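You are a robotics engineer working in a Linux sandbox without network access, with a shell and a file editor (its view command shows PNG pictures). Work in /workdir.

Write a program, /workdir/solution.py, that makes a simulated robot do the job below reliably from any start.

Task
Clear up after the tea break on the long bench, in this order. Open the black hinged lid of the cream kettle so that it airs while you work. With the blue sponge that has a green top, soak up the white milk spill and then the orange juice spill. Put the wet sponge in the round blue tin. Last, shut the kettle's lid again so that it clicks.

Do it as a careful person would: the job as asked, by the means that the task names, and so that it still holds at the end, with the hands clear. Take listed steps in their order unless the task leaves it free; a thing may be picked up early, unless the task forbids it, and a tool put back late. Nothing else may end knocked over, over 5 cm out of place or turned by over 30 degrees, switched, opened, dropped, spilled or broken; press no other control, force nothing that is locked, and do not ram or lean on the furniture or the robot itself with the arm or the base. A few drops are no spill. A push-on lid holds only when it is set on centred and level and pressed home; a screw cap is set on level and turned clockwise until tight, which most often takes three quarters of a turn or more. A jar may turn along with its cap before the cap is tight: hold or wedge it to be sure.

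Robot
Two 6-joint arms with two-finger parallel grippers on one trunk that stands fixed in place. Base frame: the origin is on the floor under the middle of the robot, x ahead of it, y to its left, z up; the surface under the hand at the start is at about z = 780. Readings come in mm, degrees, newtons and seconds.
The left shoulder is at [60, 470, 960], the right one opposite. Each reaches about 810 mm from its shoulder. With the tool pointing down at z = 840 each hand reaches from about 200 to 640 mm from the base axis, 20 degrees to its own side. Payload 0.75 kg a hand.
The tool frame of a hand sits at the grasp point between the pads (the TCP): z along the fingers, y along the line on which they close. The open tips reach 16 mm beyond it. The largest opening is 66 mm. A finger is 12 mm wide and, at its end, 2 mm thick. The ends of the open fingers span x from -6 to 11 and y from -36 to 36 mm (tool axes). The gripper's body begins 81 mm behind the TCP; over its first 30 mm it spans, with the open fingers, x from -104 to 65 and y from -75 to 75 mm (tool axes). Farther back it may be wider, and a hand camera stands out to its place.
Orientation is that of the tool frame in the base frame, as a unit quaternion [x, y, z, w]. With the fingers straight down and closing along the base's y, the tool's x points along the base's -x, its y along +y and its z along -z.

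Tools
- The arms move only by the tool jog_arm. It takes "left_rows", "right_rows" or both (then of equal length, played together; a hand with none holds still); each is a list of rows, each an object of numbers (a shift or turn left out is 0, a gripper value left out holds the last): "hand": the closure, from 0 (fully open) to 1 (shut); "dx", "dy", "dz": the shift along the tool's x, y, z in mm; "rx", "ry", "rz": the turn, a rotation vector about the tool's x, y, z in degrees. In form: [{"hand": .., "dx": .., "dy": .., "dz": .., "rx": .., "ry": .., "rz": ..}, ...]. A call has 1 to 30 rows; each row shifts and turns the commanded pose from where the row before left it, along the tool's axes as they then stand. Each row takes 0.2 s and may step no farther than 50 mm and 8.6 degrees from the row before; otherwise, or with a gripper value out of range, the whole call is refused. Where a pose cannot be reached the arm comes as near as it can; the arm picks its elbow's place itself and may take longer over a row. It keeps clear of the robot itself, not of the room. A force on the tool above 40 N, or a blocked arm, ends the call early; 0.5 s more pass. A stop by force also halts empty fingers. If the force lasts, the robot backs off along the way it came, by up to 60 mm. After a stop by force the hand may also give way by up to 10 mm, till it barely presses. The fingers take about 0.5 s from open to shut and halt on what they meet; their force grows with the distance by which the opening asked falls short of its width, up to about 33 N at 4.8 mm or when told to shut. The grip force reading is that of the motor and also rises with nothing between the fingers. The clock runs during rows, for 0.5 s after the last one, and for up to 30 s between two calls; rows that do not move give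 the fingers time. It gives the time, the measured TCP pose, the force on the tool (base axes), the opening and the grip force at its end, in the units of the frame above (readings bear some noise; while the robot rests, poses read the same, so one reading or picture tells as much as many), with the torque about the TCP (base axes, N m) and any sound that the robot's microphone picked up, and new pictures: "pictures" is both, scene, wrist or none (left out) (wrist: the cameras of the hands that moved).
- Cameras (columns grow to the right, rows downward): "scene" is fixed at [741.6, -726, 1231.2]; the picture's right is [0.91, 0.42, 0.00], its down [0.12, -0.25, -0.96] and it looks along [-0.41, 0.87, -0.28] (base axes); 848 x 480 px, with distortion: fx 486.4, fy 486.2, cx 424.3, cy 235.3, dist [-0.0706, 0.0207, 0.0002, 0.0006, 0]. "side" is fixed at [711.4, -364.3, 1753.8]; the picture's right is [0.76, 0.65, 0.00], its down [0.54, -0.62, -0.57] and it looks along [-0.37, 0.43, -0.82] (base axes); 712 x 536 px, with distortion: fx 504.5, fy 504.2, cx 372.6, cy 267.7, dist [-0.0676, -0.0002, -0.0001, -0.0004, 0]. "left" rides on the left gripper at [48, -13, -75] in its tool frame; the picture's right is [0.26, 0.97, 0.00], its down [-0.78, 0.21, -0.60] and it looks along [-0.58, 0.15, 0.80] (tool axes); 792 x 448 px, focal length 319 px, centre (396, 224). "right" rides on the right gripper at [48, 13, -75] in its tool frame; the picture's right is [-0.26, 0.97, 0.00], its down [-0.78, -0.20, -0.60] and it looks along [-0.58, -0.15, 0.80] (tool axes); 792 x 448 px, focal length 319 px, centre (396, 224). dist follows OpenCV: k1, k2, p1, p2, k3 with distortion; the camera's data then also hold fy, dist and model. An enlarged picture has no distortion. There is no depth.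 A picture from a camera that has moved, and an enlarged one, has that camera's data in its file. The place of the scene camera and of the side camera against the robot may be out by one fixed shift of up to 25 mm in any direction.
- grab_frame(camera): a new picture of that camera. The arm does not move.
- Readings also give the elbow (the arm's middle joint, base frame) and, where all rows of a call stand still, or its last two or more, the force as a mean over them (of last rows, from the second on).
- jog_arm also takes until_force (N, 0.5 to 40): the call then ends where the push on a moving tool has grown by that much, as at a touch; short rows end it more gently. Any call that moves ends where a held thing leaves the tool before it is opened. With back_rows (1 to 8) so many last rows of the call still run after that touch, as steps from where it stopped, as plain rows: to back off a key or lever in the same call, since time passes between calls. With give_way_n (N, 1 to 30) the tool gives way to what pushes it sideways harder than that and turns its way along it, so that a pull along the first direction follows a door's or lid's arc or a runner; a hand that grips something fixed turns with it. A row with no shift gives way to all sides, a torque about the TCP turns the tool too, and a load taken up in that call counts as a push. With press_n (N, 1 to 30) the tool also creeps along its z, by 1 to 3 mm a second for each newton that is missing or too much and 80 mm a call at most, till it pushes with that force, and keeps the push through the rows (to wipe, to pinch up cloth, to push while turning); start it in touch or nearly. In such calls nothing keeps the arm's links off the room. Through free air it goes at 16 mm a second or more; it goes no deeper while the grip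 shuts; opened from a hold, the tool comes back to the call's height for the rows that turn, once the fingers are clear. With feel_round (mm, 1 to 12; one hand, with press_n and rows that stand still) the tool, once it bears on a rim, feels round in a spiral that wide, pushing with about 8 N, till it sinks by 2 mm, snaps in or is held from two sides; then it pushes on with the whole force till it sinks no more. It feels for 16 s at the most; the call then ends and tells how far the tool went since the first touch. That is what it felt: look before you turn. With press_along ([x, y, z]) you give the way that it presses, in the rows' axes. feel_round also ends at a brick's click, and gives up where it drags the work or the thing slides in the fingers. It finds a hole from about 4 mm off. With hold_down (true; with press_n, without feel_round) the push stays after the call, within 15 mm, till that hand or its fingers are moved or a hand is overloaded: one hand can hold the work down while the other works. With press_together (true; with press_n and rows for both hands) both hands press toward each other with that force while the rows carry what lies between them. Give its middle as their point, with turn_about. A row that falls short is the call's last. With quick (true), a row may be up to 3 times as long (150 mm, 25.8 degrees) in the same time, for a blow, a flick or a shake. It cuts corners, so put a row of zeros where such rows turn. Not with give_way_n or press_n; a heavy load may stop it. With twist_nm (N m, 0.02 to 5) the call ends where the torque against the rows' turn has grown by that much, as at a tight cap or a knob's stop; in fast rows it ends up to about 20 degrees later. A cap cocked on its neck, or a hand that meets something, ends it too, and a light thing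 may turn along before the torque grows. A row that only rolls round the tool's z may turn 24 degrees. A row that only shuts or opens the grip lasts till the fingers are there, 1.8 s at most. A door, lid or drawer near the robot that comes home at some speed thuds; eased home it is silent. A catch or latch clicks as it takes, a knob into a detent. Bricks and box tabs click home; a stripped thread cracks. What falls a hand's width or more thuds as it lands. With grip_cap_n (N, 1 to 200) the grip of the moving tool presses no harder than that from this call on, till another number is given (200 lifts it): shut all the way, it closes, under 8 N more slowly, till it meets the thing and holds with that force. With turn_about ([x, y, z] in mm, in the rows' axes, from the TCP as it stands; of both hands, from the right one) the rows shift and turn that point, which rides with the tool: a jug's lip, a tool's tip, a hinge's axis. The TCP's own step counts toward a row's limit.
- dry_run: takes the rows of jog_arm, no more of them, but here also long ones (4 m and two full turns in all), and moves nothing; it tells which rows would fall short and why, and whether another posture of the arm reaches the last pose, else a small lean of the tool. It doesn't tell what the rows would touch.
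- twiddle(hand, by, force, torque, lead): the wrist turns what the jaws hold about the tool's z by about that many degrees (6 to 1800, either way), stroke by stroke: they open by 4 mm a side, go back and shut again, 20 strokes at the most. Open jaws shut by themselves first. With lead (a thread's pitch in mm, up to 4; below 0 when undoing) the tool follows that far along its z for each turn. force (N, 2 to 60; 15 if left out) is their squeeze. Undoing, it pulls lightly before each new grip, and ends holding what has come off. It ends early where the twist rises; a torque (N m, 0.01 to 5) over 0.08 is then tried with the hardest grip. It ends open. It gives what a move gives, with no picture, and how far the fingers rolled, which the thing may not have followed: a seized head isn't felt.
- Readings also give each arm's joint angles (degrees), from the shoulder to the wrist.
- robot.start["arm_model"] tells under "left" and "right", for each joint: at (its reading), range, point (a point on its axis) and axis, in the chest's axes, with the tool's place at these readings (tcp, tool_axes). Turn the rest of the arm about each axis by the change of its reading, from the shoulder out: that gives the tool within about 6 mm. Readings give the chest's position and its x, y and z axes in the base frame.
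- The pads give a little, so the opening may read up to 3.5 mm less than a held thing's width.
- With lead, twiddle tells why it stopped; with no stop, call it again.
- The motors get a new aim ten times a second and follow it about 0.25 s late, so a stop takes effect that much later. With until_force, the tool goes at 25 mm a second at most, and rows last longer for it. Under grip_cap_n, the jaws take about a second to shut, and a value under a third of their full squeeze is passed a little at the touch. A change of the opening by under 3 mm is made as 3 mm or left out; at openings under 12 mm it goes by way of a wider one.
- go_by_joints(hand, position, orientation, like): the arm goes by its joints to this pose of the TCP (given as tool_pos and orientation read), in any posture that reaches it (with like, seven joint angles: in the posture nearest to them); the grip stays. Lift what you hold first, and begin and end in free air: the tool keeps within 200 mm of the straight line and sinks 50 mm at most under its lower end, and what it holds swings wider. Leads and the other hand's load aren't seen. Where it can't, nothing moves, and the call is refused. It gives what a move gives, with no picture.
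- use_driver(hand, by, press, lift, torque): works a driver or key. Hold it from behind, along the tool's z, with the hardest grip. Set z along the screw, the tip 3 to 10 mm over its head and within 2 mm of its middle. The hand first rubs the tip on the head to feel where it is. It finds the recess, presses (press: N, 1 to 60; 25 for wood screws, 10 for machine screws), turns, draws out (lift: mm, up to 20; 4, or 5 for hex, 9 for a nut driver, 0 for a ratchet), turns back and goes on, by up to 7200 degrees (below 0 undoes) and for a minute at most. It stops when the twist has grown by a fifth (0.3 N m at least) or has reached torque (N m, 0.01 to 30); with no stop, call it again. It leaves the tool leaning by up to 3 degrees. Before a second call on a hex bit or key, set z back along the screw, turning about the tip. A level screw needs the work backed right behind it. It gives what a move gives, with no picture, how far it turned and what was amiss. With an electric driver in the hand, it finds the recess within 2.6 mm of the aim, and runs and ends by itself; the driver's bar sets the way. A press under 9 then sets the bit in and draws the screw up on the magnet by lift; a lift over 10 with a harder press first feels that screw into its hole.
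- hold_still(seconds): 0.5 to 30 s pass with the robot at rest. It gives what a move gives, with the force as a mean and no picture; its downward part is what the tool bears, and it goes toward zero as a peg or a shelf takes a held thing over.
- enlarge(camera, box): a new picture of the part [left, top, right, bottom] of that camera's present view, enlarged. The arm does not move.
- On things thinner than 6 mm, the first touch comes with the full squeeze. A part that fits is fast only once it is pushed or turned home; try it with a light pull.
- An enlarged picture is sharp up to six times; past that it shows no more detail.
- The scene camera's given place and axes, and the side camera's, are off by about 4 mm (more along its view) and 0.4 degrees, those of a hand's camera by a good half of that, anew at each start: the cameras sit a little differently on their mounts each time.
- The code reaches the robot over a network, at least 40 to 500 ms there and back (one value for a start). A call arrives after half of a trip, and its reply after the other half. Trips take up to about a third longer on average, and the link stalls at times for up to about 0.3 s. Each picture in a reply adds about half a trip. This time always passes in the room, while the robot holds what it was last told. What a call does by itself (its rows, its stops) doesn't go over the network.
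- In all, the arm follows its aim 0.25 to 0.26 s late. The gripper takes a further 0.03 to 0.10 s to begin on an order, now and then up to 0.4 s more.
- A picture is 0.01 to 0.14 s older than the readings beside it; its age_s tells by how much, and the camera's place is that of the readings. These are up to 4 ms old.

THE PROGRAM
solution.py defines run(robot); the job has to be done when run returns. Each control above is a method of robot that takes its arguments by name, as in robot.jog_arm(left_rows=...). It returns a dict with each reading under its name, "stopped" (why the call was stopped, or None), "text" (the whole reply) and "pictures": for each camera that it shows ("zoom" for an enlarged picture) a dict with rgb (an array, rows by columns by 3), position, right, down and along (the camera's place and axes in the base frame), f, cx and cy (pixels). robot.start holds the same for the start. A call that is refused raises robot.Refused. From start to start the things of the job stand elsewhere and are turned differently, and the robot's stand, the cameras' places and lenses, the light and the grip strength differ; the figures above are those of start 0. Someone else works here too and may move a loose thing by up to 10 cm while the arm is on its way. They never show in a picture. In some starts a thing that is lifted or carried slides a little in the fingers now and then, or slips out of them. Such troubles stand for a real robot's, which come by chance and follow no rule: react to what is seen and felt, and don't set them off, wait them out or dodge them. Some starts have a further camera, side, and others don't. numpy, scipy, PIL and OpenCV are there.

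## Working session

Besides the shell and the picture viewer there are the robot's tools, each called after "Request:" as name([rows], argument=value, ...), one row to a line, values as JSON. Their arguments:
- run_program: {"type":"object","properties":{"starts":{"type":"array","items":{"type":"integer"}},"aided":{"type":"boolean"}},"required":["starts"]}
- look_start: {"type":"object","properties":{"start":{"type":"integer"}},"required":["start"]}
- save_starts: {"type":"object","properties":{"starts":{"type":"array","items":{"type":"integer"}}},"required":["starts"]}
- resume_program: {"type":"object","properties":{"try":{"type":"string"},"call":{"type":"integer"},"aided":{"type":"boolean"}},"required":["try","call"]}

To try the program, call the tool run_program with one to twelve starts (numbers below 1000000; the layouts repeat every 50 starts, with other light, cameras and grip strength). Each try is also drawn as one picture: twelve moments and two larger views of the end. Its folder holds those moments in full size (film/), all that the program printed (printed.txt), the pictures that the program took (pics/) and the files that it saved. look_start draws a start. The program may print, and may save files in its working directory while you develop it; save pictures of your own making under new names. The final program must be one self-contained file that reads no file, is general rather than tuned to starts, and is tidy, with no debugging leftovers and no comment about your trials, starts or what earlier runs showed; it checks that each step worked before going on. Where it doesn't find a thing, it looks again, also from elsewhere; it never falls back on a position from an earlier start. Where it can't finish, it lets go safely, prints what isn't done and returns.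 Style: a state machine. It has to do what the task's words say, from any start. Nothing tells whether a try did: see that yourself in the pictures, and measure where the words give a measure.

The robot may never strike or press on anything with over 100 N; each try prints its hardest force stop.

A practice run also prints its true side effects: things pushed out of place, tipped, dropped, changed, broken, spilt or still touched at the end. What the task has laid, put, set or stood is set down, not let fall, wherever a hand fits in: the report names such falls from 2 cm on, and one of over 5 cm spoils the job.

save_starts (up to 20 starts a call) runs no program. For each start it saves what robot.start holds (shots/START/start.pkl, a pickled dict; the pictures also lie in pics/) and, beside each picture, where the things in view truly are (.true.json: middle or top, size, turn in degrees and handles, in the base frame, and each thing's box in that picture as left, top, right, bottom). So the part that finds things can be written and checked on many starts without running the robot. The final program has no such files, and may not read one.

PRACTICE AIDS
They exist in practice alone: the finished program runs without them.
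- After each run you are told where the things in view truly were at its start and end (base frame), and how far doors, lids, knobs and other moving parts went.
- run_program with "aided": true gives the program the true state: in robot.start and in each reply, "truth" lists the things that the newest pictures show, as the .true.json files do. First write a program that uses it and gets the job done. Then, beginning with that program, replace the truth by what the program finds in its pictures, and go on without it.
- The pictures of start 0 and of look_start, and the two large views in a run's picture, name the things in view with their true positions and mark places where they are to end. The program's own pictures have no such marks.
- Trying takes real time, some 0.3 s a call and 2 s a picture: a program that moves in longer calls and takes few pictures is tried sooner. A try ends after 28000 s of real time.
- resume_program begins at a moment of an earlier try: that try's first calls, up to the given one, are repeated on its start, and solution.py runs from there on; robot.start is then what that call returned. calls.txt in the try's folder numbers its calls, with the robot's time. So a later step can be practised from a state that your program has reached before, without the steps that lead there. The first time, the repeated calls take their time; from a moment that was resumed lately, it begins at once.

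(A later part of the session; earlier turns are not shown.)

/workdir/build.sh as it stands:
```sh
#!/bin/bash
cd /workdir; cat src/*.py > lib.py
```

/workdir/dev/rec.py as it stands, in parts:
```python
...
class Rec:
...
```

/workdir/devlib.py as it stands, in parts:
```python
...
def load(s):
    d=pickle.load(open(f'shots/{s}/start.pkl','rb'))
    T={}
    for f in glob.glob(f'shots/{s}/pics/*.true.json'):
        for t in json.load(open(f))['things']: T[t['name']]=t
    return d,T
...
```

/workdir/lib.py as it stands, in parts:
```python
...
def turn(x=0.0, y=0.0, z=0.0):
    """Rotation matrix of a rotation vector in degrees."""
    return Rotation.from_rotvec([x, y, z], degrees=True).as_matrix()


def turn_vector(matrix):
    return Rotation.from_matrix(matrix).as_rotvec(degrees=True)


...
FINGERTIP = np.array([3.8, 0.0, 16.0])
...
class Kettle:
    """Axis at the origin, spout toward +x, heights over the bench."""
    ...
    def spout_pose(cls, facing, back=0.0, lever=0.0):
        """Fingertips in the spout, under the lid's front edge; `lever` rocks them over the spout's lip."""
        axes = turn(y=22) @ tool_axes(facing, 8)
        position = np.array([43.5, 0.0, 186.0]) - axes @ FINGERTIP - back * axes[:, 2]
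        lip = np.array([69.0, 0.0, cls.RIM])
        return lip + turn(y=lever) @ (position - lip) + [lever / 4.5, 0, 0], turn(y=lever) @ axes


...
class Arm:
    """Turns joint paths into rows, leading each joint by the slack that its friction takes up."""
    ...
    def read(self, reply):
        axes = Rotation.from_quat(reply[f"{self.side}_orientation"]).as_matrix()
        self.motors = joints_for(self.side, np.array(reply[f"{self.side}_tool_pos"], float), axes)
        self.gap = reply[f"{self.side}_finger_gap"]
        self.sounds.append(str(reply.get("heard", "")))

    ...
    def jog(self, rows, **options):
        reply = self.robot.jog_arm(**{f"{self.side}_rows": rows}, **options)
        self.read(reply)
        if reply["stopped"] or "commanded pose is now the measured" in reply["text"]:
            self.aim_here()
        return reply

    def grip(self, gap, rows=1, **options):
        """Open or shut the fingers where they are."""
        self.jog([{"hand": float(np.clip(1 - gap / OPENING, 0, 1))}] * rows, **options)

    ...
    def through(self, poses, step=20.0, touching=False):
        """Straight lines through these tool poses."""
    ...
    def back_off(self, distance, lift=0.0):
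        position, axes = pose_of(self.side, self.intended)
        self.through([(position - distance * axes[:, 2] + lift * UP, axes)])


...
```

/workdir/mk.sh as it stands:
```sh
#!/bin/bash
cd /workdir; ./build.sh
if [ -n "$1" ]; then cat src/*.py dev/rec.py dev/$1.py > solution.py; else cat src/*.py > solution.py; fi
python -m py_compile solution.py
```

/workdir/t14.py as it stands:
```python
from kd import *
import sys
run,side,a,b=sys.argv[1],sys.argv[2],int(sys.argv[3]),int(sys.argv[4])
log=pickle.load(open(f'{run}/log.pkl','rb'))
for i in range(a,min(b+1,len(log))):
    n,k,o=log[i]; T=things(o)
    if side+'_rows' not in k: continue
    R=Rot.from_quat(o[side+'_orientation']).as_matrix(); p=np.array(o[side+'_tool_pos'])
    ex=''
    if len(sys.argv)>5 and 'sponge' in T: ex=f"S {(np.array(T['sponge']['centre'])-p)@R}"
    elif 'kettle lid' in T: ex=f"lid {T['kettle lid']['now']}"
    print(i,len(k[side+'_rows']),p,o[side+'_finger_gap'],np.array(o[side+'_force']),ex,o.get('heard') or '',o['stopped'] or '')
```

```bash
cd /workdir && for r in 018_start14 018_start28 018_start30 018_start36 016_start0 016_start12 016_start21; do echo == $r; python t14.py runs/$r right 8 21; grep -E "tip|levered" runs/$r/notes.txt; done; head -12 runs/018_start14/fits.txt
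```

```text
== 018_start14
8 1 [ 378.9 -341.9 1017.4] 0.0 [-11.1  -7.3  -5. ] lid -0.0  
9 1 [ 379.4 -341.3 1015.3] 0.0 [2.9 0.5 6.2] lid -0.0  
10 1 [ 379.3 -341.3 1014.9] 0.0 [ 1.8 -0.5  5.4] lid -0.0  
11 6 [ 383.6 -353.9  986.2] 0.0 [ 3.3  5.8 14. ] lid -0.0  
12 1 [ 383.6 -353.9  986.2] 0.0 [ 2.3  6.4 13.3] lid -0.0  
13 1 [ 383.6 -353.9  986.3] 0.0 [-2.   2.8  9.8] lid 0.0  
14 8 [ 384.3 -347.1 1001.1] 16.6 [-11.8  -8.3   6.9] lid 11.2  
15 2 [ 385.6 -347.4  998.8] 0.0 [-6.7 -7.7  2.7] lid 1.3  
16 6 [ 375.5 -322.1 1038. ] 0.0 [-10.2 -13.8  -7.1] lid 23.5  
17 16 [ 377.6 -396.5 1086. ] 0.0 [5.9 5.1 3.4] lid 63.5  
18 1 [ 378.5 -398.9 1087.6] 65.6 [7.9 2.4 6.1] lid 58.9  
19 1 [ 378.4 -398.9 1087.5] 65.6 [6.3 1.9 6.7] lid 58.9  
20 1 [ 378.3 -399.2 1087.5] 65.6 [6.6 2.6 6. ] lid 58.8  
21 2 [ 377.4 -405.1 1115.5] 66.0 [-13.8  -0.1 -11. ] lid 81.8  
[12] 22s tip [43.1 -0.2 185.7] | lid -0.00 [0 0 0] 0
[14] 31s levered | lid 11.20 [0 -1 0] 1
== 018_start28
8 1 [ 426.6 -199.2 1015.3] 0.0 [12.1 10.8  1.5] lid -0.0  
9 6 [ 431.9 -213.6  984.3] 0.0 [18.5 18.   4.6] lid -0.0  
10 1 [ 432.  -213.6  984.3] 0.0 [17.6 17.3  3.7] lid -0.0  
11 1 [ 431.6 -213.8  984.8] 0.0 [ 8.3  9.5 -2.5] lid 0.1  
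12 9 [ 430.4 -206.2  996.7] 21.0 [-17.6 -19.6  -6.4] lid 6.8  
13 2 [ 430.  -205.2  996.8] 0.0 [-15.1 -16.1  -4.9] lid 2.9  
14 8 [ 420.4 -177.9 1041.7] 0.0 [-20.7 -24.3 -10.3] lid 2.9  
15 15 [ 430.6 -260.9 1084.7] 0.0 [21.1  9.3  8.8] lid 2.9  
16 1 [ 430.5 -261.1 1084.7] 65.9 [21.5  8.5  7.7] lid 2.9  
17 1 [ 430.4 -261.2 1084.7] 65.9 [16.5  6.8  3.5] lid 2.9  
18 4 [ 429.3 -257.6 1052. ] 65.9 [ 3.4 -0.1  7.4] lid 2.9  
19 1 [ 428.5 -257.9 1049.8] 65.9 [-4.3 -2.3 -0.1] lid 2.9  
20 1 [ 429.9 -257.1 1048.8] 65.9 [-16.   -7.   -6.6] lid 2.9  
21 1 [ 430.3 -256.9 1049.1] 65.9 [-15.2  -7.8  -6.2] lid 2.9  
[10] 16s tip [43 -2 186.1] | lid -0.00 [0 0 0] 0
[12] 24s levered | lid 6.80 [-1 -3 0] 2
== 018_start30
8 7 [ 428.7 -295.7  983.6] 0.0 [11.5 13.6  6.9] lid -0.0  
9 1 [ 428.6 -295.7  983.6] 0.0 [12.2 12.1  6.3] lid -0.0  
10 1 [ 428.4 -295.7  983.7] 0.0 [6.6 6.5 2.2] lid 0.0  
11 8 [ 427.4 -287.7  993.6] 20.7 [-12.5 -11.5  -2.2] lid 7.1  
12 2 [ 427.6 -286.7  994.1] 0.0 [-2.7 -0.9  2.7] lid 2.9  
13 7 [ 417.5 -260.6 1035.1] 0.0 [-10.5 -11.9  -6.6] lid 2.9  
14 15 [ 427.4 -351.2 1084.8] 0.0 [18.   4.7  7.7] lid 2.9  
15 1 [ 427.8 -351.7 1084.3] 66.0 [18.   3.4  7.1] lid 2.9  
16 1 [ 427.7 -351.7 1084.2] 66.0 [17.5  2.9  6.4] lid 2.9  
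17 4 [ 429.7 -348.1 1047.3] 66.0 [ 1.5 -0.7  7.9] lid 2.9  
18 1 [ 429.6 -347.9 1045.8] 66.0 [-14.7  -3.5  -8.2] lid 2.9  
19 1 [ 430.4 -347.7 1045.3] 66.0 [-13.4  -3.3  -6.5] lid 2.9  
20 1 [ 430.7 -347.6 1045.4] 66.0 [-15.3  -3.8  -7.2] lid 2.9  
21 5 [ 430.9 -340.  1014.8] 66.0 [2.  0.2 8.4] lid 2.9  
[9] 18s tip [43.1 0.4 185.9] | lid -0.00 [0 0 0] 0
[11] 27s levered | lid 7.10 [0 -4 0] 2
== 018_start36
8 1 [ 324.6 -194.3  980.5] 0.0 [ 3.6 11.3 -0.4] lid 0.1  
9 8 [ 323.7 -189.9  989.3] 15.8 [-10.2 -15.4   3.7] lid 10.6  
10 2 [ 324.3 -188.8  986.2] 0.0 [-2.2 -4.7  3.1] lid 2.9  
11 7 [ 313.2 -159.4 1028.4] 0.0 [ -7.6 -18.   -7.1] lid 2.9  
12 16 [ 329.9 -248.3 1086.2] 0.0 [11.5  8.4  8. ] lid 2.9  
13 1 [ 329.8 -248.4 1086.4] 66.0 [12.8  6.8  6.9] lid 2.9  
14 1 [ 329.7 -248.5 1086.3] 66.0 [11.1  5.9  5.7] lid 2.9  
15 4 [ 329.3 -242.6 1046.2] 66.0 [2.2 0.6 7.7] lid 2.9  
16 1 [ 329.3 -242.5 1045.8] 66.0 [2.2 1.4 7.8] lid 2.9  
17 5 [ 327.1 -234.7 1016.3] 66.0 [3.  1.4 7.1] lid 2.9  
18 2 [ 326.4 -234.1 1013.2] 23.0 [-2.  -0.3  1.1] lid 2.9  
19 5 [ 328.3 -244.8 1031.9] 23.3 [10.   6.4  4.3] lid 17.6  
20 1 [ 327.9 -245.2 1032.1] 23.0 [9.8 7.  4.2] lid 17.9  
21 13 [ 334.1 -331.2 1059.7] 23.3 [-12.    3.4   0.1] lid 81.0  
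[7] 15s tip [43.5 0.8 186.1] | lid -0.00 [0 0 0] 0
[9] 24s levered | lid 10.60 [-1 0 0] 1
== 016_start0
8 1 [ 383.  -202.7  985. ] 0.0 [11.  14.   3.7] lid -0.0  
9 1 [ 383.  -203.1  985.4] 0.0 [ 9.2 13.1  1.3] lid 0.2  
10 8 [ 381.8 -194.6  996.6] 20.9 [ -9.4 -13.6  -1.9] lid 7.2  
11 2 [ 382.2 -195.2  994.9] 0.0 [-10.2 -14.1  -3.8] lid 2.9  
12 7 [ 373.  -167.2 1038.2] 0.0 [-13.  -21.2  -8.5] lid 2.9  
13 16 [ 379.9 -256.8 1082.6] 0.0 [16.2  8.4  8.6] lid 2.9  
14 1 [ 380.1 -256.9 1082.6] 66.0 [12.9  7.3  5.9] lid 2.9  
15 1 [ 380.  -257.  1082.6] 66.0 [10.3  4.9  1.4] lid 2.9  
16 4 [ 381.3 -251.9 1044.3] 66.0 [ 3.4 -0.1  7.3] lid 2.9  
17 1 [ 382.6 -251.6 1044.3] 66.0 [-13.7  -6.9  -9.3] lid 2.9  
18 1 [ 382.9 -251.5 1044.6] 66.0 [-12.8  -4.9  -7.2] lid 2.9  
19 5 [ 380.3 -246.  1012.7] 66.0 [3.  1.  7.3] lid 2.9  
20 2 [ 379.4 -244.7 1010.4] 23.0 [-2.5 -1.3  1.3] lid 2.9  
21 5 [ 378.9 -253.6 1026.6] 23.0 [14.4  8.7  4.7] lid 16.9  
[8] 18s tip [43.6 -0.5 186 ] | lid -0.00 [0 0 0] 0
[10] 27s levered | lid 7.20 [0 -3 0] 2
== 016_start12
8 1 [ 327.6 -198.1  981.3] 0.0 [ 7.6 14.5  2.8] lid -0.0  
9 1 [ 327.4 -198.4  982.3] 0.0 [ 7.7 10.1  1.6] lid 0.3  
10 9 [ 326.1 -191.1  990.3] 20.6 [ -8.8 -14.4  -0.4] lid 6.8  
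11 2 [ 325.6 -189.8  988.6] 0.0 [-5.7 -6.8  0.8] lid 2.8  
12 7 [ 317.8 -163.2 1031.1] 0.0 [ -9.  -19.1  -7.6] lid 2.8  
13 15 [ 327.3 -252.2 1083.4] 0.0 [11.3  8.3  7.9] lid 2.8  
14 1 [ 326.9 -252.9 1083.6] 66.0 [7.4 5.1 4.1] lid 2.8  
15 1 [ 326.8 -252.9 1083.6] 66.0 [7.8 4.7 3. ] lid 2.8  
16 4 [ 331.7 -247.3 1045.2] 66.0 [2.7 0.7 7.1] lid 2.8  
17 1 [ 331.6 -247.4 1044.7] 66.0 [2.2 1.6 6.8] lid 2.8  
18 5 [ 330.8 -240.3 1014.4] 66.0 [2.3 1.2 6.9] lid 2.8  
19 2 [ 329.4 -238.9 1011.8] 22.9 [1.3 2.1 3.9] lid 2.7  
20 5 [ 329.8 -249.  1029.9] 22.8 [12.2  7.2  5.1] lid 17.1  
21 1 [ 329.8 -249.1 1030. ] 22.7 [12.2  6.6  4.4] lid 17.1  
[8] 16s tip [43.6 0.1 186.6] | lid -0.00 [0 0 0] 0
[10] 24s levered | lid 6.80 [-1 -2 0] 2
== 016_start21
8 7 [ 380.7 -143.5  985.9] 0.0 [11.8 19.9  3.9] lid -0.0  
9 1 [ 380.8 -143.6  985.8] 0.0 [11.2 19.1  3.1] lid -0.0  
10 1 [ 380.3 -144.   986.5] 0.0 [ 5.5  9.  -2.1] lid 0.2  
11 9 [ 378.2 -136.7  996.6] 20.7 [-11.7 -21.7  -4.4] lid 7.0  
12 2 [ 377.7 -135.7  996.3] 0.0 [-3.1 -4.8  2.1] lid 2.8  
13 8 [ 368.8 -108.7 1040.3] 0.0 [-13.3 -26.4  -9.2] lid 2.8  
14 16 [ 379.3 -202.  1078.1] 0.0 [10.7  9.   3.3] lid 2.8  
15 1 [ 379.  -202.5 1078.5] 65.6 [ 1.3  0.3 -5.3] lid 2.8  
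16 1 [ 378.8 -202.5 1078.6] 65.6 [ 0.3  1.  -4.7] lid 2.8  
17 4 [ 379.9 -196.2 1044.7] 65.6 [1.7 0.2 6.9] lid 2.8  
18 1 [ 381.4 -196.9 1044.2] 65.6 [-12.6  -9.5  -8.5] lid 2.8  
19 1 [ 381.9 -197.8 1041. ] 65.6 [1.7 2.  6.9] lid 2.8  
20 1 [ 381.8 -197.4 1041.3] 65.6 [-7.  -5.1 -7.1] lid 2.8  
21 1 [ 382.1 -197.  1041.9] 65.6 [-5.8 -5.1 -6. ] lid 2.8  
[9] 17s tip [44.1 1 186.9] | lid -0.00 [0 0 0] 0
[11] 26s levered | lid 7.00 [-1 -3 0] 2
0 [393.5 -399 781.8 85.4 0.6 -0.7 -2.7] 0.69 213 tip [52.5 152.6 382.4]
3 [389.2 -392.1 779.2 93.7 0.7 0.3 -0.6] 0.75 187 tip [69.9 -6.2 247.6]
7 [388.9 -393.8 778.8 93  0 -0.3 -0.5] 0.76 176 tip [57.2 3.1 218.8]
10 [388.2 -393.3 779.7 93.6 0.5 0.4 -1.2] 0.70 175 tip [55.7 3.7 213.9]
19 none
24 none
26 none
28 [385.1 -370.6 784.4 21.9 0.3 0.3 80.9] 0.73 192 tip [-103.5 2.1 405.8]
30 none
32 none
34 none
104 [379.4 -372 783.4 21.8 -0.1 0.4 79.8] 0.72 240 tip [-48.3 19.6 382.7]
```

```bash
cd /workdir && cat dev/e1.py | head -60; cat runs/018_start14/notes.txt | head -20; python - <<'E'
import pickle
log=pickle.load(open('runs/018_start14/log.pkl','rb'))
print(log[0][2]['pictures'].keys())
for i in (13,14,15,16):
    n,k,o=log[i]; print(i,k); print(o['text'][:900])
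E
```

```text
def run(robot):
    r=Rec(robot); arms={s:Arm(r,s) for s in SIDES}; a=arms['left']
    ims=[]
    def show(tag):
        o=r.jog_arm(left_rows=[{'dx':0}],pictures='both'); T=r.T.get('sponge')
        print(tag,a.position,a.gap,T['centre'],T['top_z'],(np.array(T['centre'])-a.position)@a.axes)
        ims.append(o['pictures']['left']['rgb'])
        p=o['pictures']['scene']; q=np.array(T['centre'])-p['position']; u=p['cx']+p['f']*(q@p['right'])/(q@p['along']); v=p['cy']+p['f']*(q@p['down'])/(q@p['along'])
        ims.append(r.enlarge(camera='scene',box=[int(u-60),int(v-40),int(u+60),int(v+28)])['pictures']['zoom']['rgb'])
    print(robot.start['pictures'].keys()); show('s')
    p,R=a.position,a.axes
    for d in (12,24,34):
        a.through([(p-d*R[:,2],R)],14,touching=True); show(d)
    cv2.imwrite('m.png',np.vstack([np.hstack([cv2.resize((255*(i[...,::-1]/255)**.7).astype(np.uint8),(640,362)) for i in ims[k:k+2]]) for k in range(0,8,2)]))
[12] 22s tip [43.1 -0.2 185.7] | lid -0.00 [0 0 0] 0
[14] 31s levered | lid 11.20 [0 -1 0] 1
[19] 42s TROUBLE raise_lid the kettle is not where it was [294 160 796] | lid 58.90 [-37 38 5] -70
[30] 72s tinfit [628.6 -217.7 782.2 -9  0.9 1.5] 0.84 86 | lid 81.80 [-26 44 0] -68
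[30] 72s stock r {milk: [-6, 200], juice: [98, 351]} T [253 148] S None C [93 501] 
[32] 76s tinfit [628.2 -213.8 777.6 4.2 0.4 1.5] 0.81 66 
[32] 76s stock r {milk: [-5, 206], juice: [98, 351]} T [253 148] S [-76 550] C [93 519] 
[34] 86s tinfit [627.3 -223.9 772.6 40.6 1.7 -0.9] 0.77 152 
[34] 86s stock l {milk: [-8, 207], juice: [94, 353]} T [252 149] S [-97 545] C [93 519] 
[34] 86s pick left 0 166.25 1 40.00 
[37] 94s sponge [300.4 164.5 781.2 167.5 1.4 -1 ] 0.68 136 [294 160 796] 
[40] 98s sponge [294.5 162.4 777.1 166.4 -2 1.9] 0.61 176 [294 160 796] 
[42] 101s sponge [294.3 162 776.3 166.4 -2.5 1.6] 0.61 151 [294 160 796] 
[44] 110s gripped 26.40 [7.3 4.6 -23.8] 
[45] 111s lifted 26.40 [7.2 3.8 -22.8] 
[46] 113s over [346.7 105.9 780 ] 60 20 
[49] 127s low [338 86 831] 
[50] 129s opened [346 99 813] 
[51] 131s drawn off [346 99 813] 
[66] 165s pick right 30 67.60 -1 40.00 
dict_keys(['scene', 'right', 'left', 'side'])
13 {'right_rows': [{'hand': 0.6818181818181819}]}
clock: 28.7
left_tool_pos: [300.4, 469.3, 1158.3]
left_orientation: [-0.001, 1.0, -0.002, -0.003]
left_force: [-0.2, -1.1, 0.8]
left_mean force: [0.31, -0.3, -0.04]
left_wrist_torque: [0.01, 0.01, 0.02]
left_finger_gap: 66.0
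left_gripper_force: 0.0
left_joint angles: [0.0, -19.2, 0.0, 90.8, 0.2, 108.9, 0.1]
left_elbow: [17.0, 470.0, 1263.1]
right_tool_pos: [383.6, -353.9, 986.3]
right_orientation: [-0.054, 0.972, -0.217, 0.069]
right_force: [-2.0, 2.8, 9.8]
right_mean force: [2.65, 6.35, 14.02]
right_wrist_torque: [0.0, 0.04, 0.04]
right_finger_gap: 0.0
right_gripper_force: 0.1
right_joint angles: [34.3, 1.7, 0.0, 106.4, -26.0, 79.7, 34.4]
right_elbow: [116.1, -431.8, 1258.0]
right joints allow a turn about the tool's z of: [140.0, -210.0]
chest position: [-0.2, 0.2, 960.0]
chest axes: [[1.0, 0.0, 0.0002], [0.0, 1.0, -0.0002], [-0.0002, 0.0002, 1.0]]
14 {'right_rows': [{'dx': -2.4562068209274694, 'dy': 0.714946891521909, 'dz': -6.475888461313349, 'rx': 1.3470002091800752, 'ry': -0.3692517653865308, 'rz': -0.013458883794385377}, {'dx': -0.41354671522370473, 'dy': 0.17121520315171546, 'dz': -1.659716269376219, 'rx': 2.597764863450939, 'ry': -0.03237766080208956, 'rz': -0.22436656750244544}, {'dx': -0.3886051446923745, 'dy': 0.2001579671374196, 'dz': -1.681371674465888, 'rx': 2.597184018383159, 'ry': -0.024415586940264647, 'rz': -0.23130360828325}, {'dx': -0.3618963813426416, 'dy': 0.18917797399609584, 'dz': -1.6896016805620713, 'rx': 2.5965804422232637, 'ry': -0.016027075425192844, 'rz': -0.2384278672550932}, {'dx': -0.34885951777288465, 'dy': 0.20013741246280445, 'dz': -1.7327130164994262, 'rx': 2.5966779977846204, 'ry': -0.016243529555515925, 'rz': -0.23930084107423832}, {'dx': -0.3339922477439545, 'dy': 0.20265945122339216, 'dz': -1.7714102233635158, 'rx': 2.596396065494813, 'ry': -0.01595679643813978, 'rz': -0.24021650568616948}, {'dx': -0.20828814164799167, 'dy': 0.11781920788867103, 'dz': -1.1809048160255167, 'rx': 1.7306491631591732, 'ry': -0.00557405573131776, 'rz': -0.16464856859643032},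 {'dx': -0.10896663662910099, 'dy': 0.04869928496937013, 'dz': -0.6261214622391859, 'rx': 0.8658936155587695, 'ry': -0.009685423259142541, 'rz': -0.07641554124930913}]}
clock: 31.2
left_tool_pos: [300.4, 469.3, 1158.3]
left_orientation: [-0.001, 1.0, -0.002, -0.003]
left_force: [-0.2, -0.3, 0.4]
left_wrist_torque: [0.02, 0.01, 0.05]
left_finger_gap: 66.0
left_gripper_force: 0.0
left_joint angles: [0.0, -19.2, 0.0, 90.8, 0.2, 108.9, 0.1]
left_elbow: [17.0, 470.0, 1263.1]
right_tool_pos: [384.3, -347.1, 1001.1]
right_orientation: [-0.052, 0.928, -0.362, 0.076]
right_force: [-11.8, -8.3, 6.9]
right_wrist_torque: [-0.08, -0.08, 0.11]
right_finger_gap: 16.6
right_gripper_force: 0.1
right_joint angles: [41.5, 8.5, 0.0, 101.3, -38.0, 92.4, 41.1]
right_elbow: [136.9, -402.1, 1248.0]
right joints allow a turn about the tool's z of: [130.0, -210.0]
chest position: [-0.2, 0.1, 960.0]
chest axes: [[1.0, 0.0, 0.0002], [0.0, 1.0, -0.0002], [-0.0002, 0.0002, 1.0]]
15 {'right_rows': [{'hand': 1.0}, {'hand': 1.0}]}
clock: 32.9
left_tool_pos: [300.4, 469.3, 1158.3]
left_orientation: [-0.001, 1.0, -0.002, -0.003]
left_force: [-0.8, 0.4, 0.4]
left_mean force: [0.15, -0.35, 0.14]
left_wrist_torque: [0.04, -0.02, 0.02]
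left_finger_gap: 66.0
left_gripper_force: 0.1
left_joint angles: [0.0, -19.2, 0.0, 90.8, 0.2, 108.9, 0.1]
left_elbow: [17.0, 470.0, 1263.1]
right_tool_pos: [385.6, -347.4, 998.8]
right_orientation: [-0.051, 0.927, -0.365, 0.075]
right_force: [-6.7, -7.7, 2.7]
right_mean force: [-7.81, -6.31, 3.39]
right_wrist_torque: [-0.14, -0.06, -0.01]
right_finger_gap: 0.0
right_gripper_force: 25.8
right_joint angles: [41.4, 9.0, 0.0, 101.2, -38.1, 92.4, 41.4]
right_elbow: [138.8, -400.1, 1247.1]
right joints allow a turn about the tool's z of: [130.0, -210.0]
chest position: [-0.1, -0.0, 960.0]
chest axes: [[1.0, 0.0, 0.0001], [0.0, 1.0, 0.0], [-0.0001, 0.0, 1.0]]
16 {'right_rows': [{'dx': -1.2088822188210873, 'dy': -7.111257282278519, 'dz': -9.027191745734156, 'rx': -2.9605751687291795, 'ry': -1.0837309769003902, 'rz': 1.0538579937860881}, {'dx': 1.022046419446286, 'dy': -1.7262809464143059, 'dz': -10.652562997817217, 'rx': -3.5215711759981256, 'ry': 0.02958884072879316, 'rz': 0.383275470165658}, {'dx': 2.307963396559375, 'dy': -0.4208201367669677, 'dz': -11.159823037915226, 'rx': 0.3075372627531129, 'ry': 0.31769231549484245, 'rz': -0.20762067574214327}, {'dx': 0.31138956537021156, 'dy': 0.4995823376522065, 'dz': -11.584945667756813, 'rx': 0.1268051929727819, 'ry': 0.23799811036736493, 'rz': -0.12166104943219865}, {'dx': -0.10173811153974552, 'dy': 3.221876728717018, 'dz': -6.967944759667638, 'rx': 0.4966798066022159, 'ry': 0.6017901560672577, 'rz': -0.45928161841677023}, {'dx': -0.041115612803784646, 'dy': 1.5917301265395374, 'dz': -3.4954145466948265, 'rx': 0.24805305934235983, 'ry': 0.2911734914111653, 'rz': -0.2223518885828031}]}
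clock: 34.9
left_tool_pos: [300.4, 469.3, 1158.3]
left_orientation: [-0.001, 1.0, -0.002, -0.003]
left_force: [0.7, 0.2, 0.6]
left_wrist_torque: [0.04, -0.01, 0.01]
left_finger_gap: 66.0
left_gripper_force: 0.2
left_joint angles: [0.0, -19.2, 0.0, 90.8, 0.2, 108.9, 0.1]
left_elbow: [17.0, 470.0, 1263.1]
right_tool_pos: [375.5, -322.1, 1038.0]
right_orientation: [-0.041, 0.943, -0.321, 0.072]
right_force: [-10.2, -13.8, -7.1]
right_wrist_torque: [0.17, -0.67, 0.12]
right_finger_gap: 0.0
right_gripper_force: 27.6
right_joint angles: [43.4, 6.8, 0.0, 94.0, -33.6, 98.2, 39.2]
right_elbow: [129.0, -405.0, 1251.0]
right joints allow a turn about the tool's z of: [130.0, -210.0]
chest position: [-0.0, -0.1, 960.0]
chest axes: [[1.0, 0.0, 0.0], [0.0, 1.0, 0.0001], [0.0, -0.0001, 1.0]]
```

```bash
cd /workdir && python - <<'E'
import pickle
for r,ids in (('018_start14',(4,5,11,13,14,15,16,17)),('018_start28',(4,9,11,12,13,14,15)),('018_start36',(8,9,10,11,12))):
    log=pickle.load(open(f'runs/{r}/log.pkl','rb'))
    print(r,[(i,log[i][2]['right_finger_gap'],log[i][2]['right_gripper_force']) for i in ids])
E
cat > dev/e1.py <<'E'
def run(robot):
    r=Rec(robot); a=Arm(r,'right')
    ims=[]
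    def show(tag):
        o=r.jog_arm(right_rows=[{'dx':0}],pictures='both'); a.read(o); T=r.T
        print(tag,a.position,a.gap,o['right_gripper_force'],T['kettle lid']['now'],T['kettle']['centre'])
        ims.append(o['pictures']['right']['rgb'][100:400,130:660])
        for cam in ('scene','side'):
            p=o['pictures'][cam]; q=a.position+a.axes@FINGERTIP-p['position']; u=p['cx']+p['f']*(q@p['right'])/(q@p['along']); v=p['cy']+p['f']*(q@p['down'])/(q@p['along'])
            s=1 if cam=='scene' else .6
            ims.append(r.enlarge(camera=cam,box=[int(u-70*s),int(v-40*s),int(u+70*s),int(v+40*s)])['pictures']['zoom']['rgb'])
    show('levered')
    a.grip(0,2); show('shut')
    a.back_off(20); show('back')
    cv2.imwrite('m.png',np.vstack([np.hstack([cv2.resize((255*(i[...,::-1]/255)**.6).astype(np.uint8),(600,340)) for i in ims[k:k+3]]) for k in range(0,9,3)]))
E
./mk.sh e1
```

```text
018_start14 [(4, 0.0, 25.3), (5, 0.0, 25.6), (11, 0.0, 26.0), (13, 0.0, 0.1), (14, 16.6, 0.1), (15, 0.0, 25.8), (16, 0.0, 27.6), (17, 0.0, 28.5)]
018_start28 [(4, 0.0, 20.9), (9, 0.0, 21.4), (11, 0.0, 0.0), (12, 21.0, 0.0), (13, 0.0, 21.3), (14, 0.0, 21.7), (15, 0.0, 21.2)]
018_start36 [(8, 0.0, 0.0), (9, 15.8, 0.1), (10, 0.0, 16.3), (11, 0.0, 15.9), (12, 0.0, 16.1)]
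```

Request:
resume_program(try="runs/018_start14", call=14, aided=true)

```text
start 14: the program crashed; ended at 33 s after 2 calls; force stops 0; side effects: kettle is still touched; kettle lid is still touched; picture: runs/019_start14/film.png
truly, at the start (base frame, mm): kettle lid middle [381.0, -403.0, 979.0], turned to -0.0 degrees (shut 0.0, open 82.0); sponge middle [294.0, 160.0, 796.0]; biscuit tin middle [636.0, -227.0, 822.0], turned -106.0 degrees; old television middle [672.0, 490.0, 1272.0], turned -90.0 degrees; kettle middle [380.0, -431.0, 878.0], turned -90.0 degrees; kettle switch middle [283.0, -455.0, 802.0], turned to -0.0 degrees (shut 0.0, open 14.0)
truly, at the end (base frame, mm): kettle lid middle [380.0, -406.0, 990.0], turned to 11.3 degrees (shut 0.0, open 82.0); sponge middle [294.0, 160.0, 796.0]; biscuit tin middle [636.0, -227.0, 822.0], turned -106.0 degrees; kettle middle [380.0, -432.0, 878.0], turned -89.0 degrees; kettle switch middle [284.0, -458.0, 802.0], turned to 0.0 degrees (shut 0.0, open 14.0); yellow pot middle [400.0, -590.0, 830.0], turned -180.0 degrees; old television middle [672.0, 490.0, 1272.0], turned -90.0 degrees
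truly, parts that move: kettle lid turns from 0 (shut) to 82 (open) degrees: -0 at the start, -0 to 11.3 on the way, 11.3 at the end; kettle switch turns from 0 (shut) to 14 (open) degrees: -0 at the start, -0 to -0 on the way, 0 at the end
levered [ 384.4 -347.1 1001.5] 16.6 0.0 11.2 [380.0, -432.0, 878.0]
Traceback (most recent call last):
  File "solution.py", line 1641, in run
    show('levered')
    ~~~~^^^^^^^^^^^
  File "solution.py", line 1638, in show
    p=o['pictures'][cam]; q=a.position+a.axes@FINGERTIP-p['position']; u=p['cx']+p['f']*(q@p['right'])/(q@p['along']); v=p['cy']+p['f']*(q@p['down'])/(q@p['along'])
      ~~~~~~~~~~~~~^^^^^
KeyError: 'side'
```

```bash
cd /workdir && sed -i "s/p=o\['pictures'\]\[cam\];/p=r.grab_frame(camera=cam)['pictures'][cam];/" dev/e1.py && ./mk.sh e1
```

```text
(no output)
```

Request:
resume_program(try="runs/018_start14", call=14, aided=true)

```text
start 14: the program ran to its end; ended at 45 s after 17 calls; force stops 0; side effects: none; picture: runs/020_start14/film.png
truly, at the start (base frame, mm): kettle lid middle [381.0, -403.0, 979.0], turned to -0.0 degrees (shut 0.0, open 82.0); sponge middle [294.0, 160.0, 796.0]; biscuit tin middle [636.0, -227.0, 822.0], turned -106.0 degrees; old television middle [672.0, 490.0, 1272.0], turned -90.0 degrees; kettle middle [380.0, -431.0, 878.0], turned -90.0 degrees; kettle switch middle [283.0, -455.0, 802.0], turned to -0.0 degrees (shut 0.0, open 14.0)
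truly, at the end (base frame, mm): kettle lid middle [380.0, -405.0, 982.0], turned to 2.9 degrees (shut 0.0, open 82.0); sponge middle [294.0, 160.0, 796.0]; biscuit tin middle [636.0, -227.0, 822.0], turned -106.0 degrees; kettle middle [380.0, -432.0, 878.0], turned -89.0 degrees; kettle switch middle [284.0, -458.0, 802.0], turned to 0.0 degrees (shut 0.0, open 14.0); yellow pot middle [400.0, -590.0, 830.0], turned -180.0 degrees; old television middle [672.0, 490.0, 1272.0], turned -90.0 degrees
truly, parts that move: kettle lid turns from 0 (shut) to 82 (open) degrees: -0 at the start, -0 to 11.4 on the way, 2.9 at the end; kettle switch turns from 0 (shut) to 14 (open) degrees: -0 at the start, -0 to -0 on the way, 0 at the end
levered [ 384.4 -347.1 1001.5] 16.6 0.0 11.2 [380.0, -432.0, 878.0]
shut [ 385.2 -345.   997.4] 0.0 25.2 2.9 [380.0, -432.0, 878.0]
back [ 382.  -331.8 1008.3] 0.0 25.5 2.9 [380.0, -432.0, 878.0]
```

View /workdir/runs/020_start14/m.png

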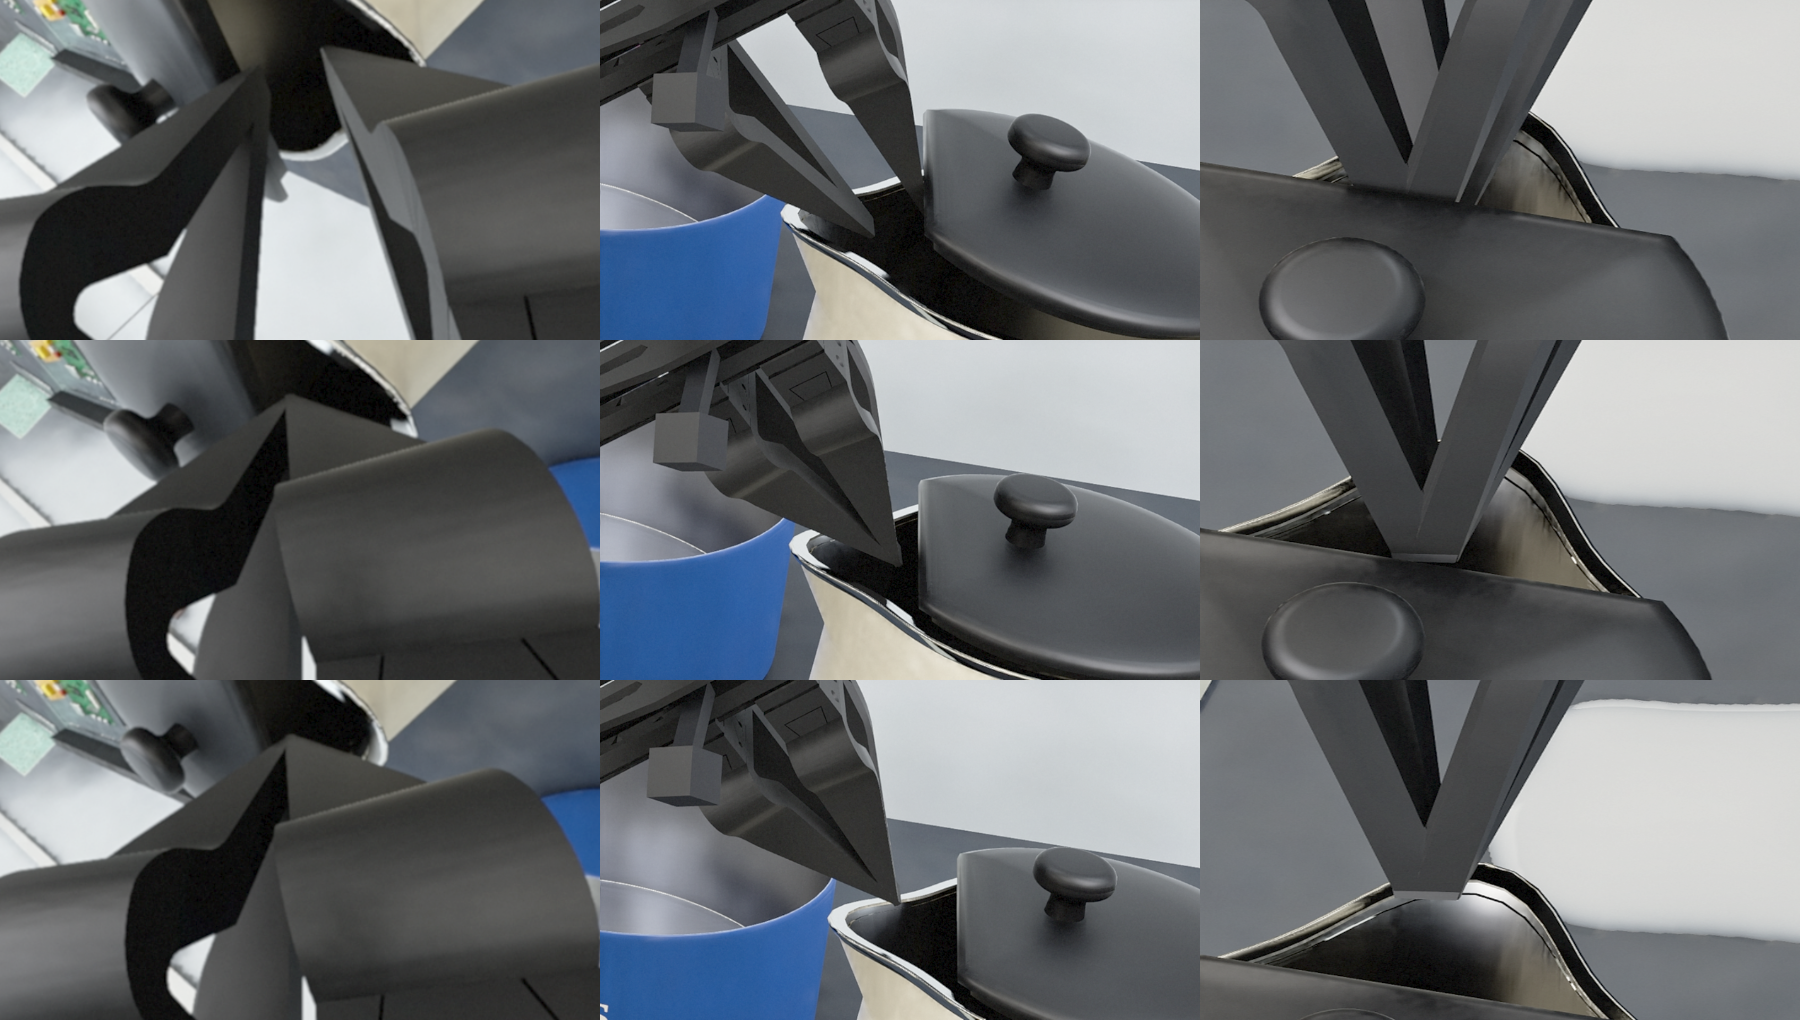

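```bash
cd /workdir && python - <<'E'
s=open('dev/e1.py').read()
s=s.replace("""    show('levered')
    a.grip(0,2); show('shut')
    a.back_off(20); show('back')""","""    show('shut')
    a.back_off(12); show('back')
    a.grip(14,2); show('open')""")
open('dev/e1.py','w').write(s)
E
./mk.sh e1
```

```text
(no output)
```

Request:
resume_program(try="runs/018_start14", call=15, aided=true)

```text
start 14: the program ran to its end; ended at 46 s after 17 calls; force stops 0; side effects: kettle lid is still touched; picture: runs/021_start14/film.png
truly, at the start (base frame, mm): kettle lid middle [381.0, -403.0, 979.0], turned to -0.0 degrees (shut 0.0, open 82.0); sponge middle [294.0, 160.0, 796.0]; biscuit tin middle [636.0, -227.0, 822.0], turned -106.0 degrees; old television middle [672.0, 490.0, 1272.0], turned -90.0 degrees; kettle middle [380.0, -431.0, 878.0], turned -90.0 degrees; kettle switch middle [283.0, -455.0, 802.0], turned to -0.0 degrees (shut 0.0, open 14.0)
truly, at the end (base frame, mm): kettle lid middle [380.0, -395.0, 984.0], turned to 5.4 degrees (shut 0.0, open 82.0); sponge middle [294.0, 160.0, 796.0]; biscuit tin middle [636.0, -227.0, 822.0], turned -106.0 degrees; kettle middle [381.0, -423.0, 878.0], turned -88.0 degrees; kettle switch middle [285.0, -450.0, 802.0], turned to 0.0 degrees (shut 0.0, open 14.0); yellow pot middle [400.0, -590.0, 830.0], turned -180.0 degrees; old television middle [672.0, 490.0, 1272.0], turned -90.0 degrees
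truly, parts that move: kettle lid turns from 0 (shut) to 82 (open) degrees: -0 at the start, -0 to 11.2 on the way, 5.4 at the end; kettle switch turns from 0 (shut) to 14 (open) degrees: -0 at the start, -0 to -0 on the way, 0 at the end
shut [ 385.6 -347.5  998.9] 0.0 26.7 1.2 [381.0, -430.0, 878.0]
back [ 384.5 -340.1 1003. ] 0.0 28.0 3.1 [382.0, -422.0, 878.0]
open [ 383.8 -335.2 1002.3] 14.0 0.1 5.4 [381.0, -423.0, 878.0]
```

View /workdir/runs/021_start14/m.png

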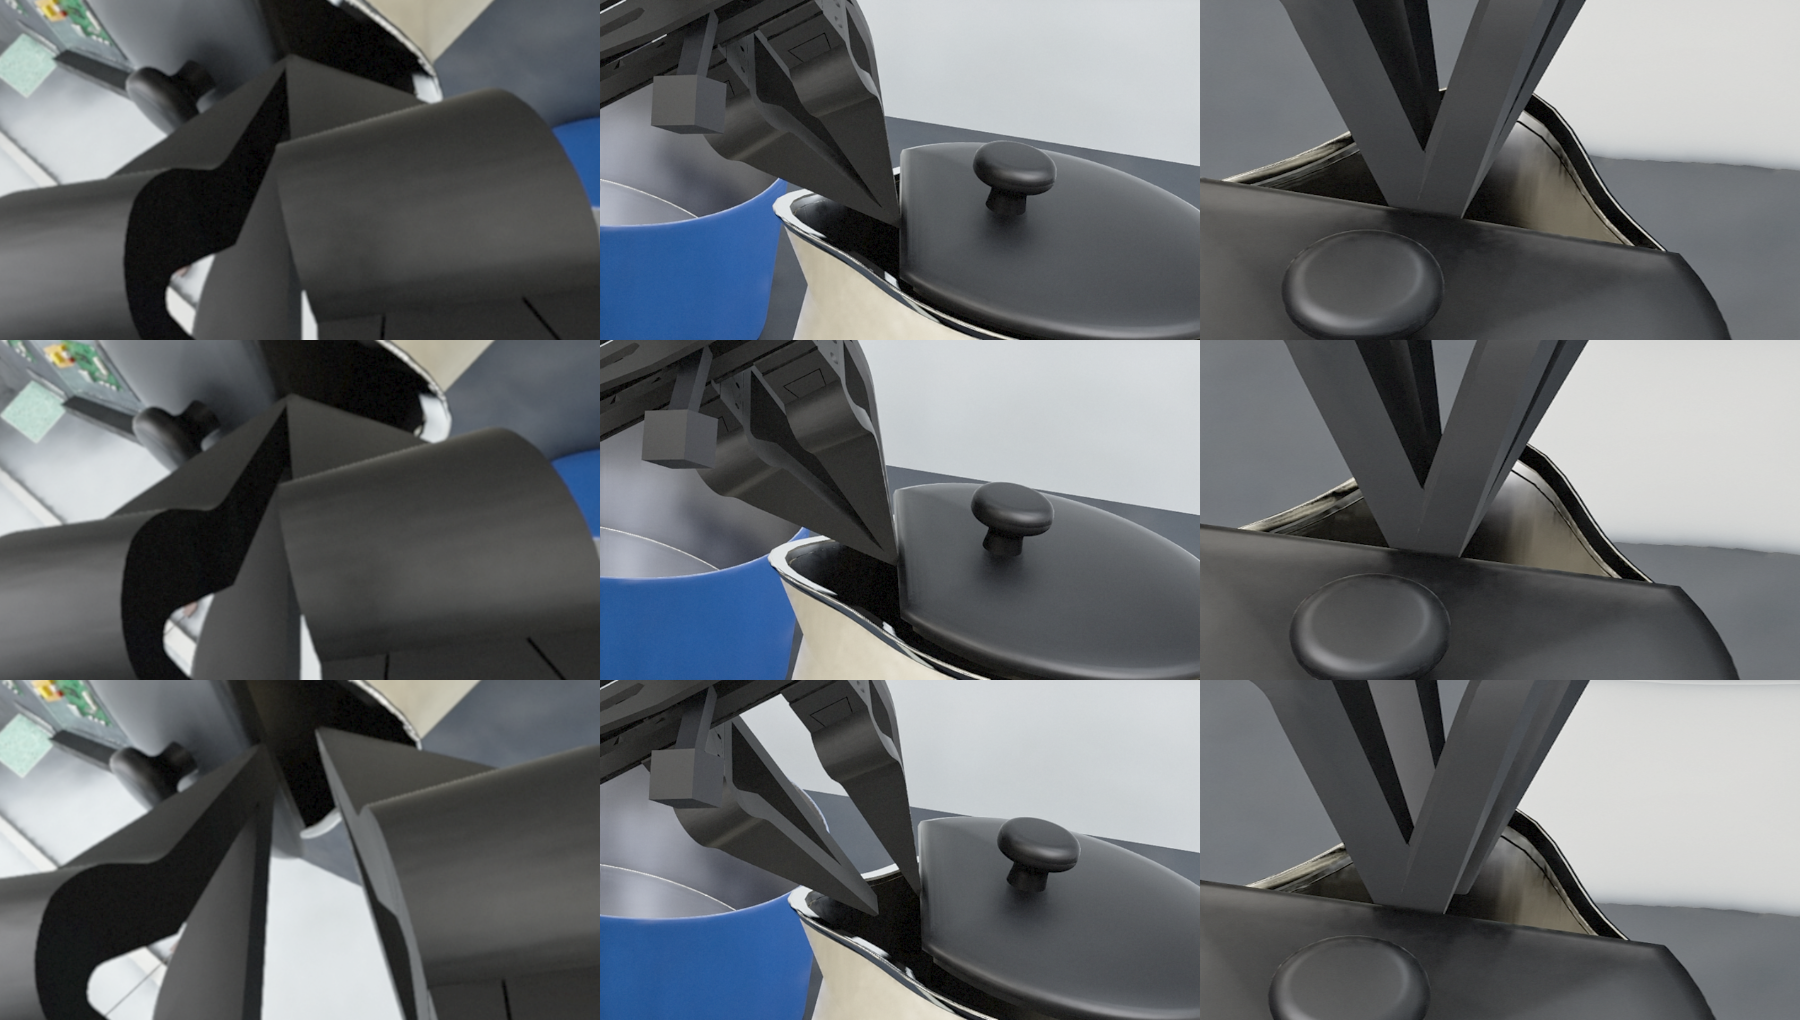

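```bash
cd /workdir && python - <<'E'
s=open('dev/e1.py').read()
i=s.index("    show('shut')"); j=s.index("    cv2.imwrite")
s=s[:i]+"""    p,R=np.array([383.6,-353.9,986.2]),Rotation.from_quat([-0.054, 0.972, -0.217, 0.069]).as_matrix()
    a.through([(p+2*R[:,2],R)],8,touching=True); show('seated')
    a.through([(p-12*R[:,2]+[0,3,0],R)],8,touching=True); show('back')
    a.through([(p-30*R[:,2]+[0,3,0],R)],8,touching=True); show('back')
"""+s[j:]
open('dev/e1.py','w').write(s)
E
./mk.sh e1
```

```text
(no output)
```

Request:
resume_program(try="runs/018_start14", call=15, aided=true)

```text
start 14: the program ran to its end; ended at 50 s after 18 calls; force stops 0; side effects: kettle lid is still touched; picture: runs/022_start14/film.png
truly, at the start (base frame, mm): kettle lid middle [381.0, -403.0, 979.0], turned to -0.0 degrees (shut 0.0, open 82.0); sponge middle [294.0, 160.0, 796.0]; biscuit tin middle [636.0, -227.0, 822.0], turned -106.0 degrees; old television middle [672.0, 490.0, 1272.0], turned -90.0 degrees; kettle middle [380.0, -431.0, 878.0], turned -90.0 degrees; kettle switch middle [283.0, -455.0, 802.0], turned to -0.0 degrees (shut 0.0, open 14.0)
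truly, at the end (base frame, mm): kettle lid middle [381.0, -389.0, 989.0], turned to 10.7 degrees (shut 0.0, open 82.0); sponge middle [294.0, 160.0, 796.0]; biscuit tin middle [636.0, -227.0, 822.0], turned -106.0 degrees; kettle middle [383.0, -416.0, 878.0], turned -85.0 degrees; kettle switch middle [289.0, -448.0, 802.0], turned to 0.0 degrees (shut 0.0, open 14.0); yellow pot middle [400.0, -590.0, 830.0], turned -180.0 degrees; old television middle [672.0, 490.0, 1272.0], turned -90.0 degrees
truly, parts that move: kettle lid turns from 0 (shut) to 82 (open) degrees: -0 at the start, -0 to 11.2 on the way, 10.7 at the end; kettle switch turns from 0 (shut) to 14 (open) degrees: -0 at the start, -0 to -0 on the way, 0 at the end
seated [ 384.3 -354.4  996. ] 0.0 28.2 -0.0 [386.0, -430.0, 878.0]
back [ 382.5 -348.7 1002.2] 0.0 28.7 3.3 [383.0, -425.0, 878.0]
back [ 380.8 -341.6 1014.9] 0.0 28.7 10.3 [383.0, -416.0, 878.0]
```

```bash
cd /workdir && python - <<'E'
s=open('dev/e1.py').read()
i=s.index("    p,R=np.array("); j=s.index("    cv2.imwrite")
s=s[:i]+"""    tip,R=a.position+a.axes@FINGERTIP,a.axes
    def pose(d,out=0,up=0):
        A=turn(x=d)@R; return tip+[0,out,up]-A@FINGERTIP,A
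    a.through([pose(d) for d in (10,20,30,40)],12,touching=True); show('upright')
    a.through([pose(55)],12,touching=True); show('over')
    a.through([pose(55,12,8)],8,touching=True); show('back')
"""+s[j:]
open('dev/e1.py','w').write(s)
E
./mk.sh e1
```

```text
(no output)
```

Request:
resume_program(try="runs/018_start14", call=15, aided=true)

```text
start 14: the program ran to its end; ended at 51 s after 18 calls; force stops 0; side effects: kettle lid is still touched; picture: runs/023_start14/film.png
truly, at the start (base frame, mm): kettle lid middle [381.0, -403.0, 979.0], turned to -0.0 degrees (shut 0.0, open 82.0); sponge middle [294.0, 160.0, 796.0]; biscuit tin middle [636.0, -227.0, 822.0], turned -106.0 degrees; old television middle [672.0, 490.0, 1272.0], turned -90.0 degrees; kettle middle [380.0, -431.0, 878.0], turned -90.0 degrees; kettle switch middle [283.0, -455.0, 802.0], turned to -0.0 degrees (shut 0.0, open 14.0)
truly, at the end (base frame, mm): kettle lid middle [391.0, -392.0, 986.0], turned to 7.5 degrees (shut 0.0, open 82.0); sponge middle [294.0, 160.0, 796.0]; biscuit tin middle [636.0, -227.0, 822.0], turned -106.0 degrees; kettle middle [394.0, -420.0, 878.0], turned -83.0 degrees; kettle switch middle [301.0, -456.0, 802.0], turned to 0.0 degrees (shut 0.0, open 14.0); yellow pot middle [400.0, -590.0, 830.0], turned -180.0 degrees; old television middle [672.0, 490.0, 1272.0], turned -90.0 degrees
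truly, parts that move: kettle lid turns from 0 (shut) to 82 (open) degrees: -0 at the start, -0 to 11.2 on the way, 7.5 at the end; kettle switch turns from 0 (shut) to 14 (open) degrees: -0 at the start, -0 to -0 on the way, 0 at the end
upright [ 383.1 -355.3  994.2] 0.0 27.6 0.5 [388.0, -426.0, 878.0]
over [ 383.1 -359.4  993.7] 0.0 27.0 0.9 [389.0, -428.0, 878.0]
back [ 384.5 -352.  1004.3] 0.0 26.6 7.2 [394.0, -420.0, 878.0]
```

```bash
cd /workdir && grep -H levered runs/*/notes.txt | sed 's/notes.txt//' | head -30; python - <<'E'
s=open('dev/e1.py').read()
i=s.index("    tip,R=a.position+"); j=s.index("    cv2.imwrite")
s=s[:i]+"""    def say(tag):
        T=r.T; print(tag,a.position,a.gap,T['kettle lid']['now'],T['kettle']['centre'],r.log[-1][2].get('heard') or '',r.log[-1][2]['right_force'])
    K=np.array([388.2,-393.3,779.7]); S=turn(z=93.6)
    pose=lambda *x:(K+S@Kettle.spout_pose(*x)[0],S@Kettle.spout_pose(*x)[1])
    f=max((-90,90),key=lambda f:-np.linalg.norm(turn_vector(pose(f,-2)[1].T@a.axes)))
    d=a.position-pose(f,-2)[0]; E=a.axes@pose(f,-2)[1].T; print(f,d,turn_vector(E))
    for l in (3,6,9,12,15,17):
        p,R=pose(f,-2,l); a.through([(p+d-[0,0,2],E@R)],8,touching=True); a.jog([{'dx':0}],pictures='wrist'); say(l)
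        if l in (9,12,17): show(l)
"""+s[j:]
open('dev/e1.py','w').write(s)
E
./mk.sh e1
```

```text
runs/014_start12/:[9] 24s levered | lid 6.70 [-1 -2 0] 2
runs/016_start0/:[10] 27s levered | lid 7.20 [0 -3 0] 2
runs/016_start12/:[10] 24s levered | lid 6.80 [-1 -2 0] 2
runs/016_start21/:[11] 26s levered | lid 7.00 [-1 -3 0] 2
runs/018_start14/:[14] 31s levered | lid 11.20 [0 -1 0] 1
runs/018_start28/:[12] 24s levered | lid 6.80 [-1 -3 0] 2
runs/018_start30/:[11] 27s levered | lid 7.10 [0 -4 0] 2
runs/018_start36/:[9] 24s levered | lid 10.60 [-1 0 0] 1
```

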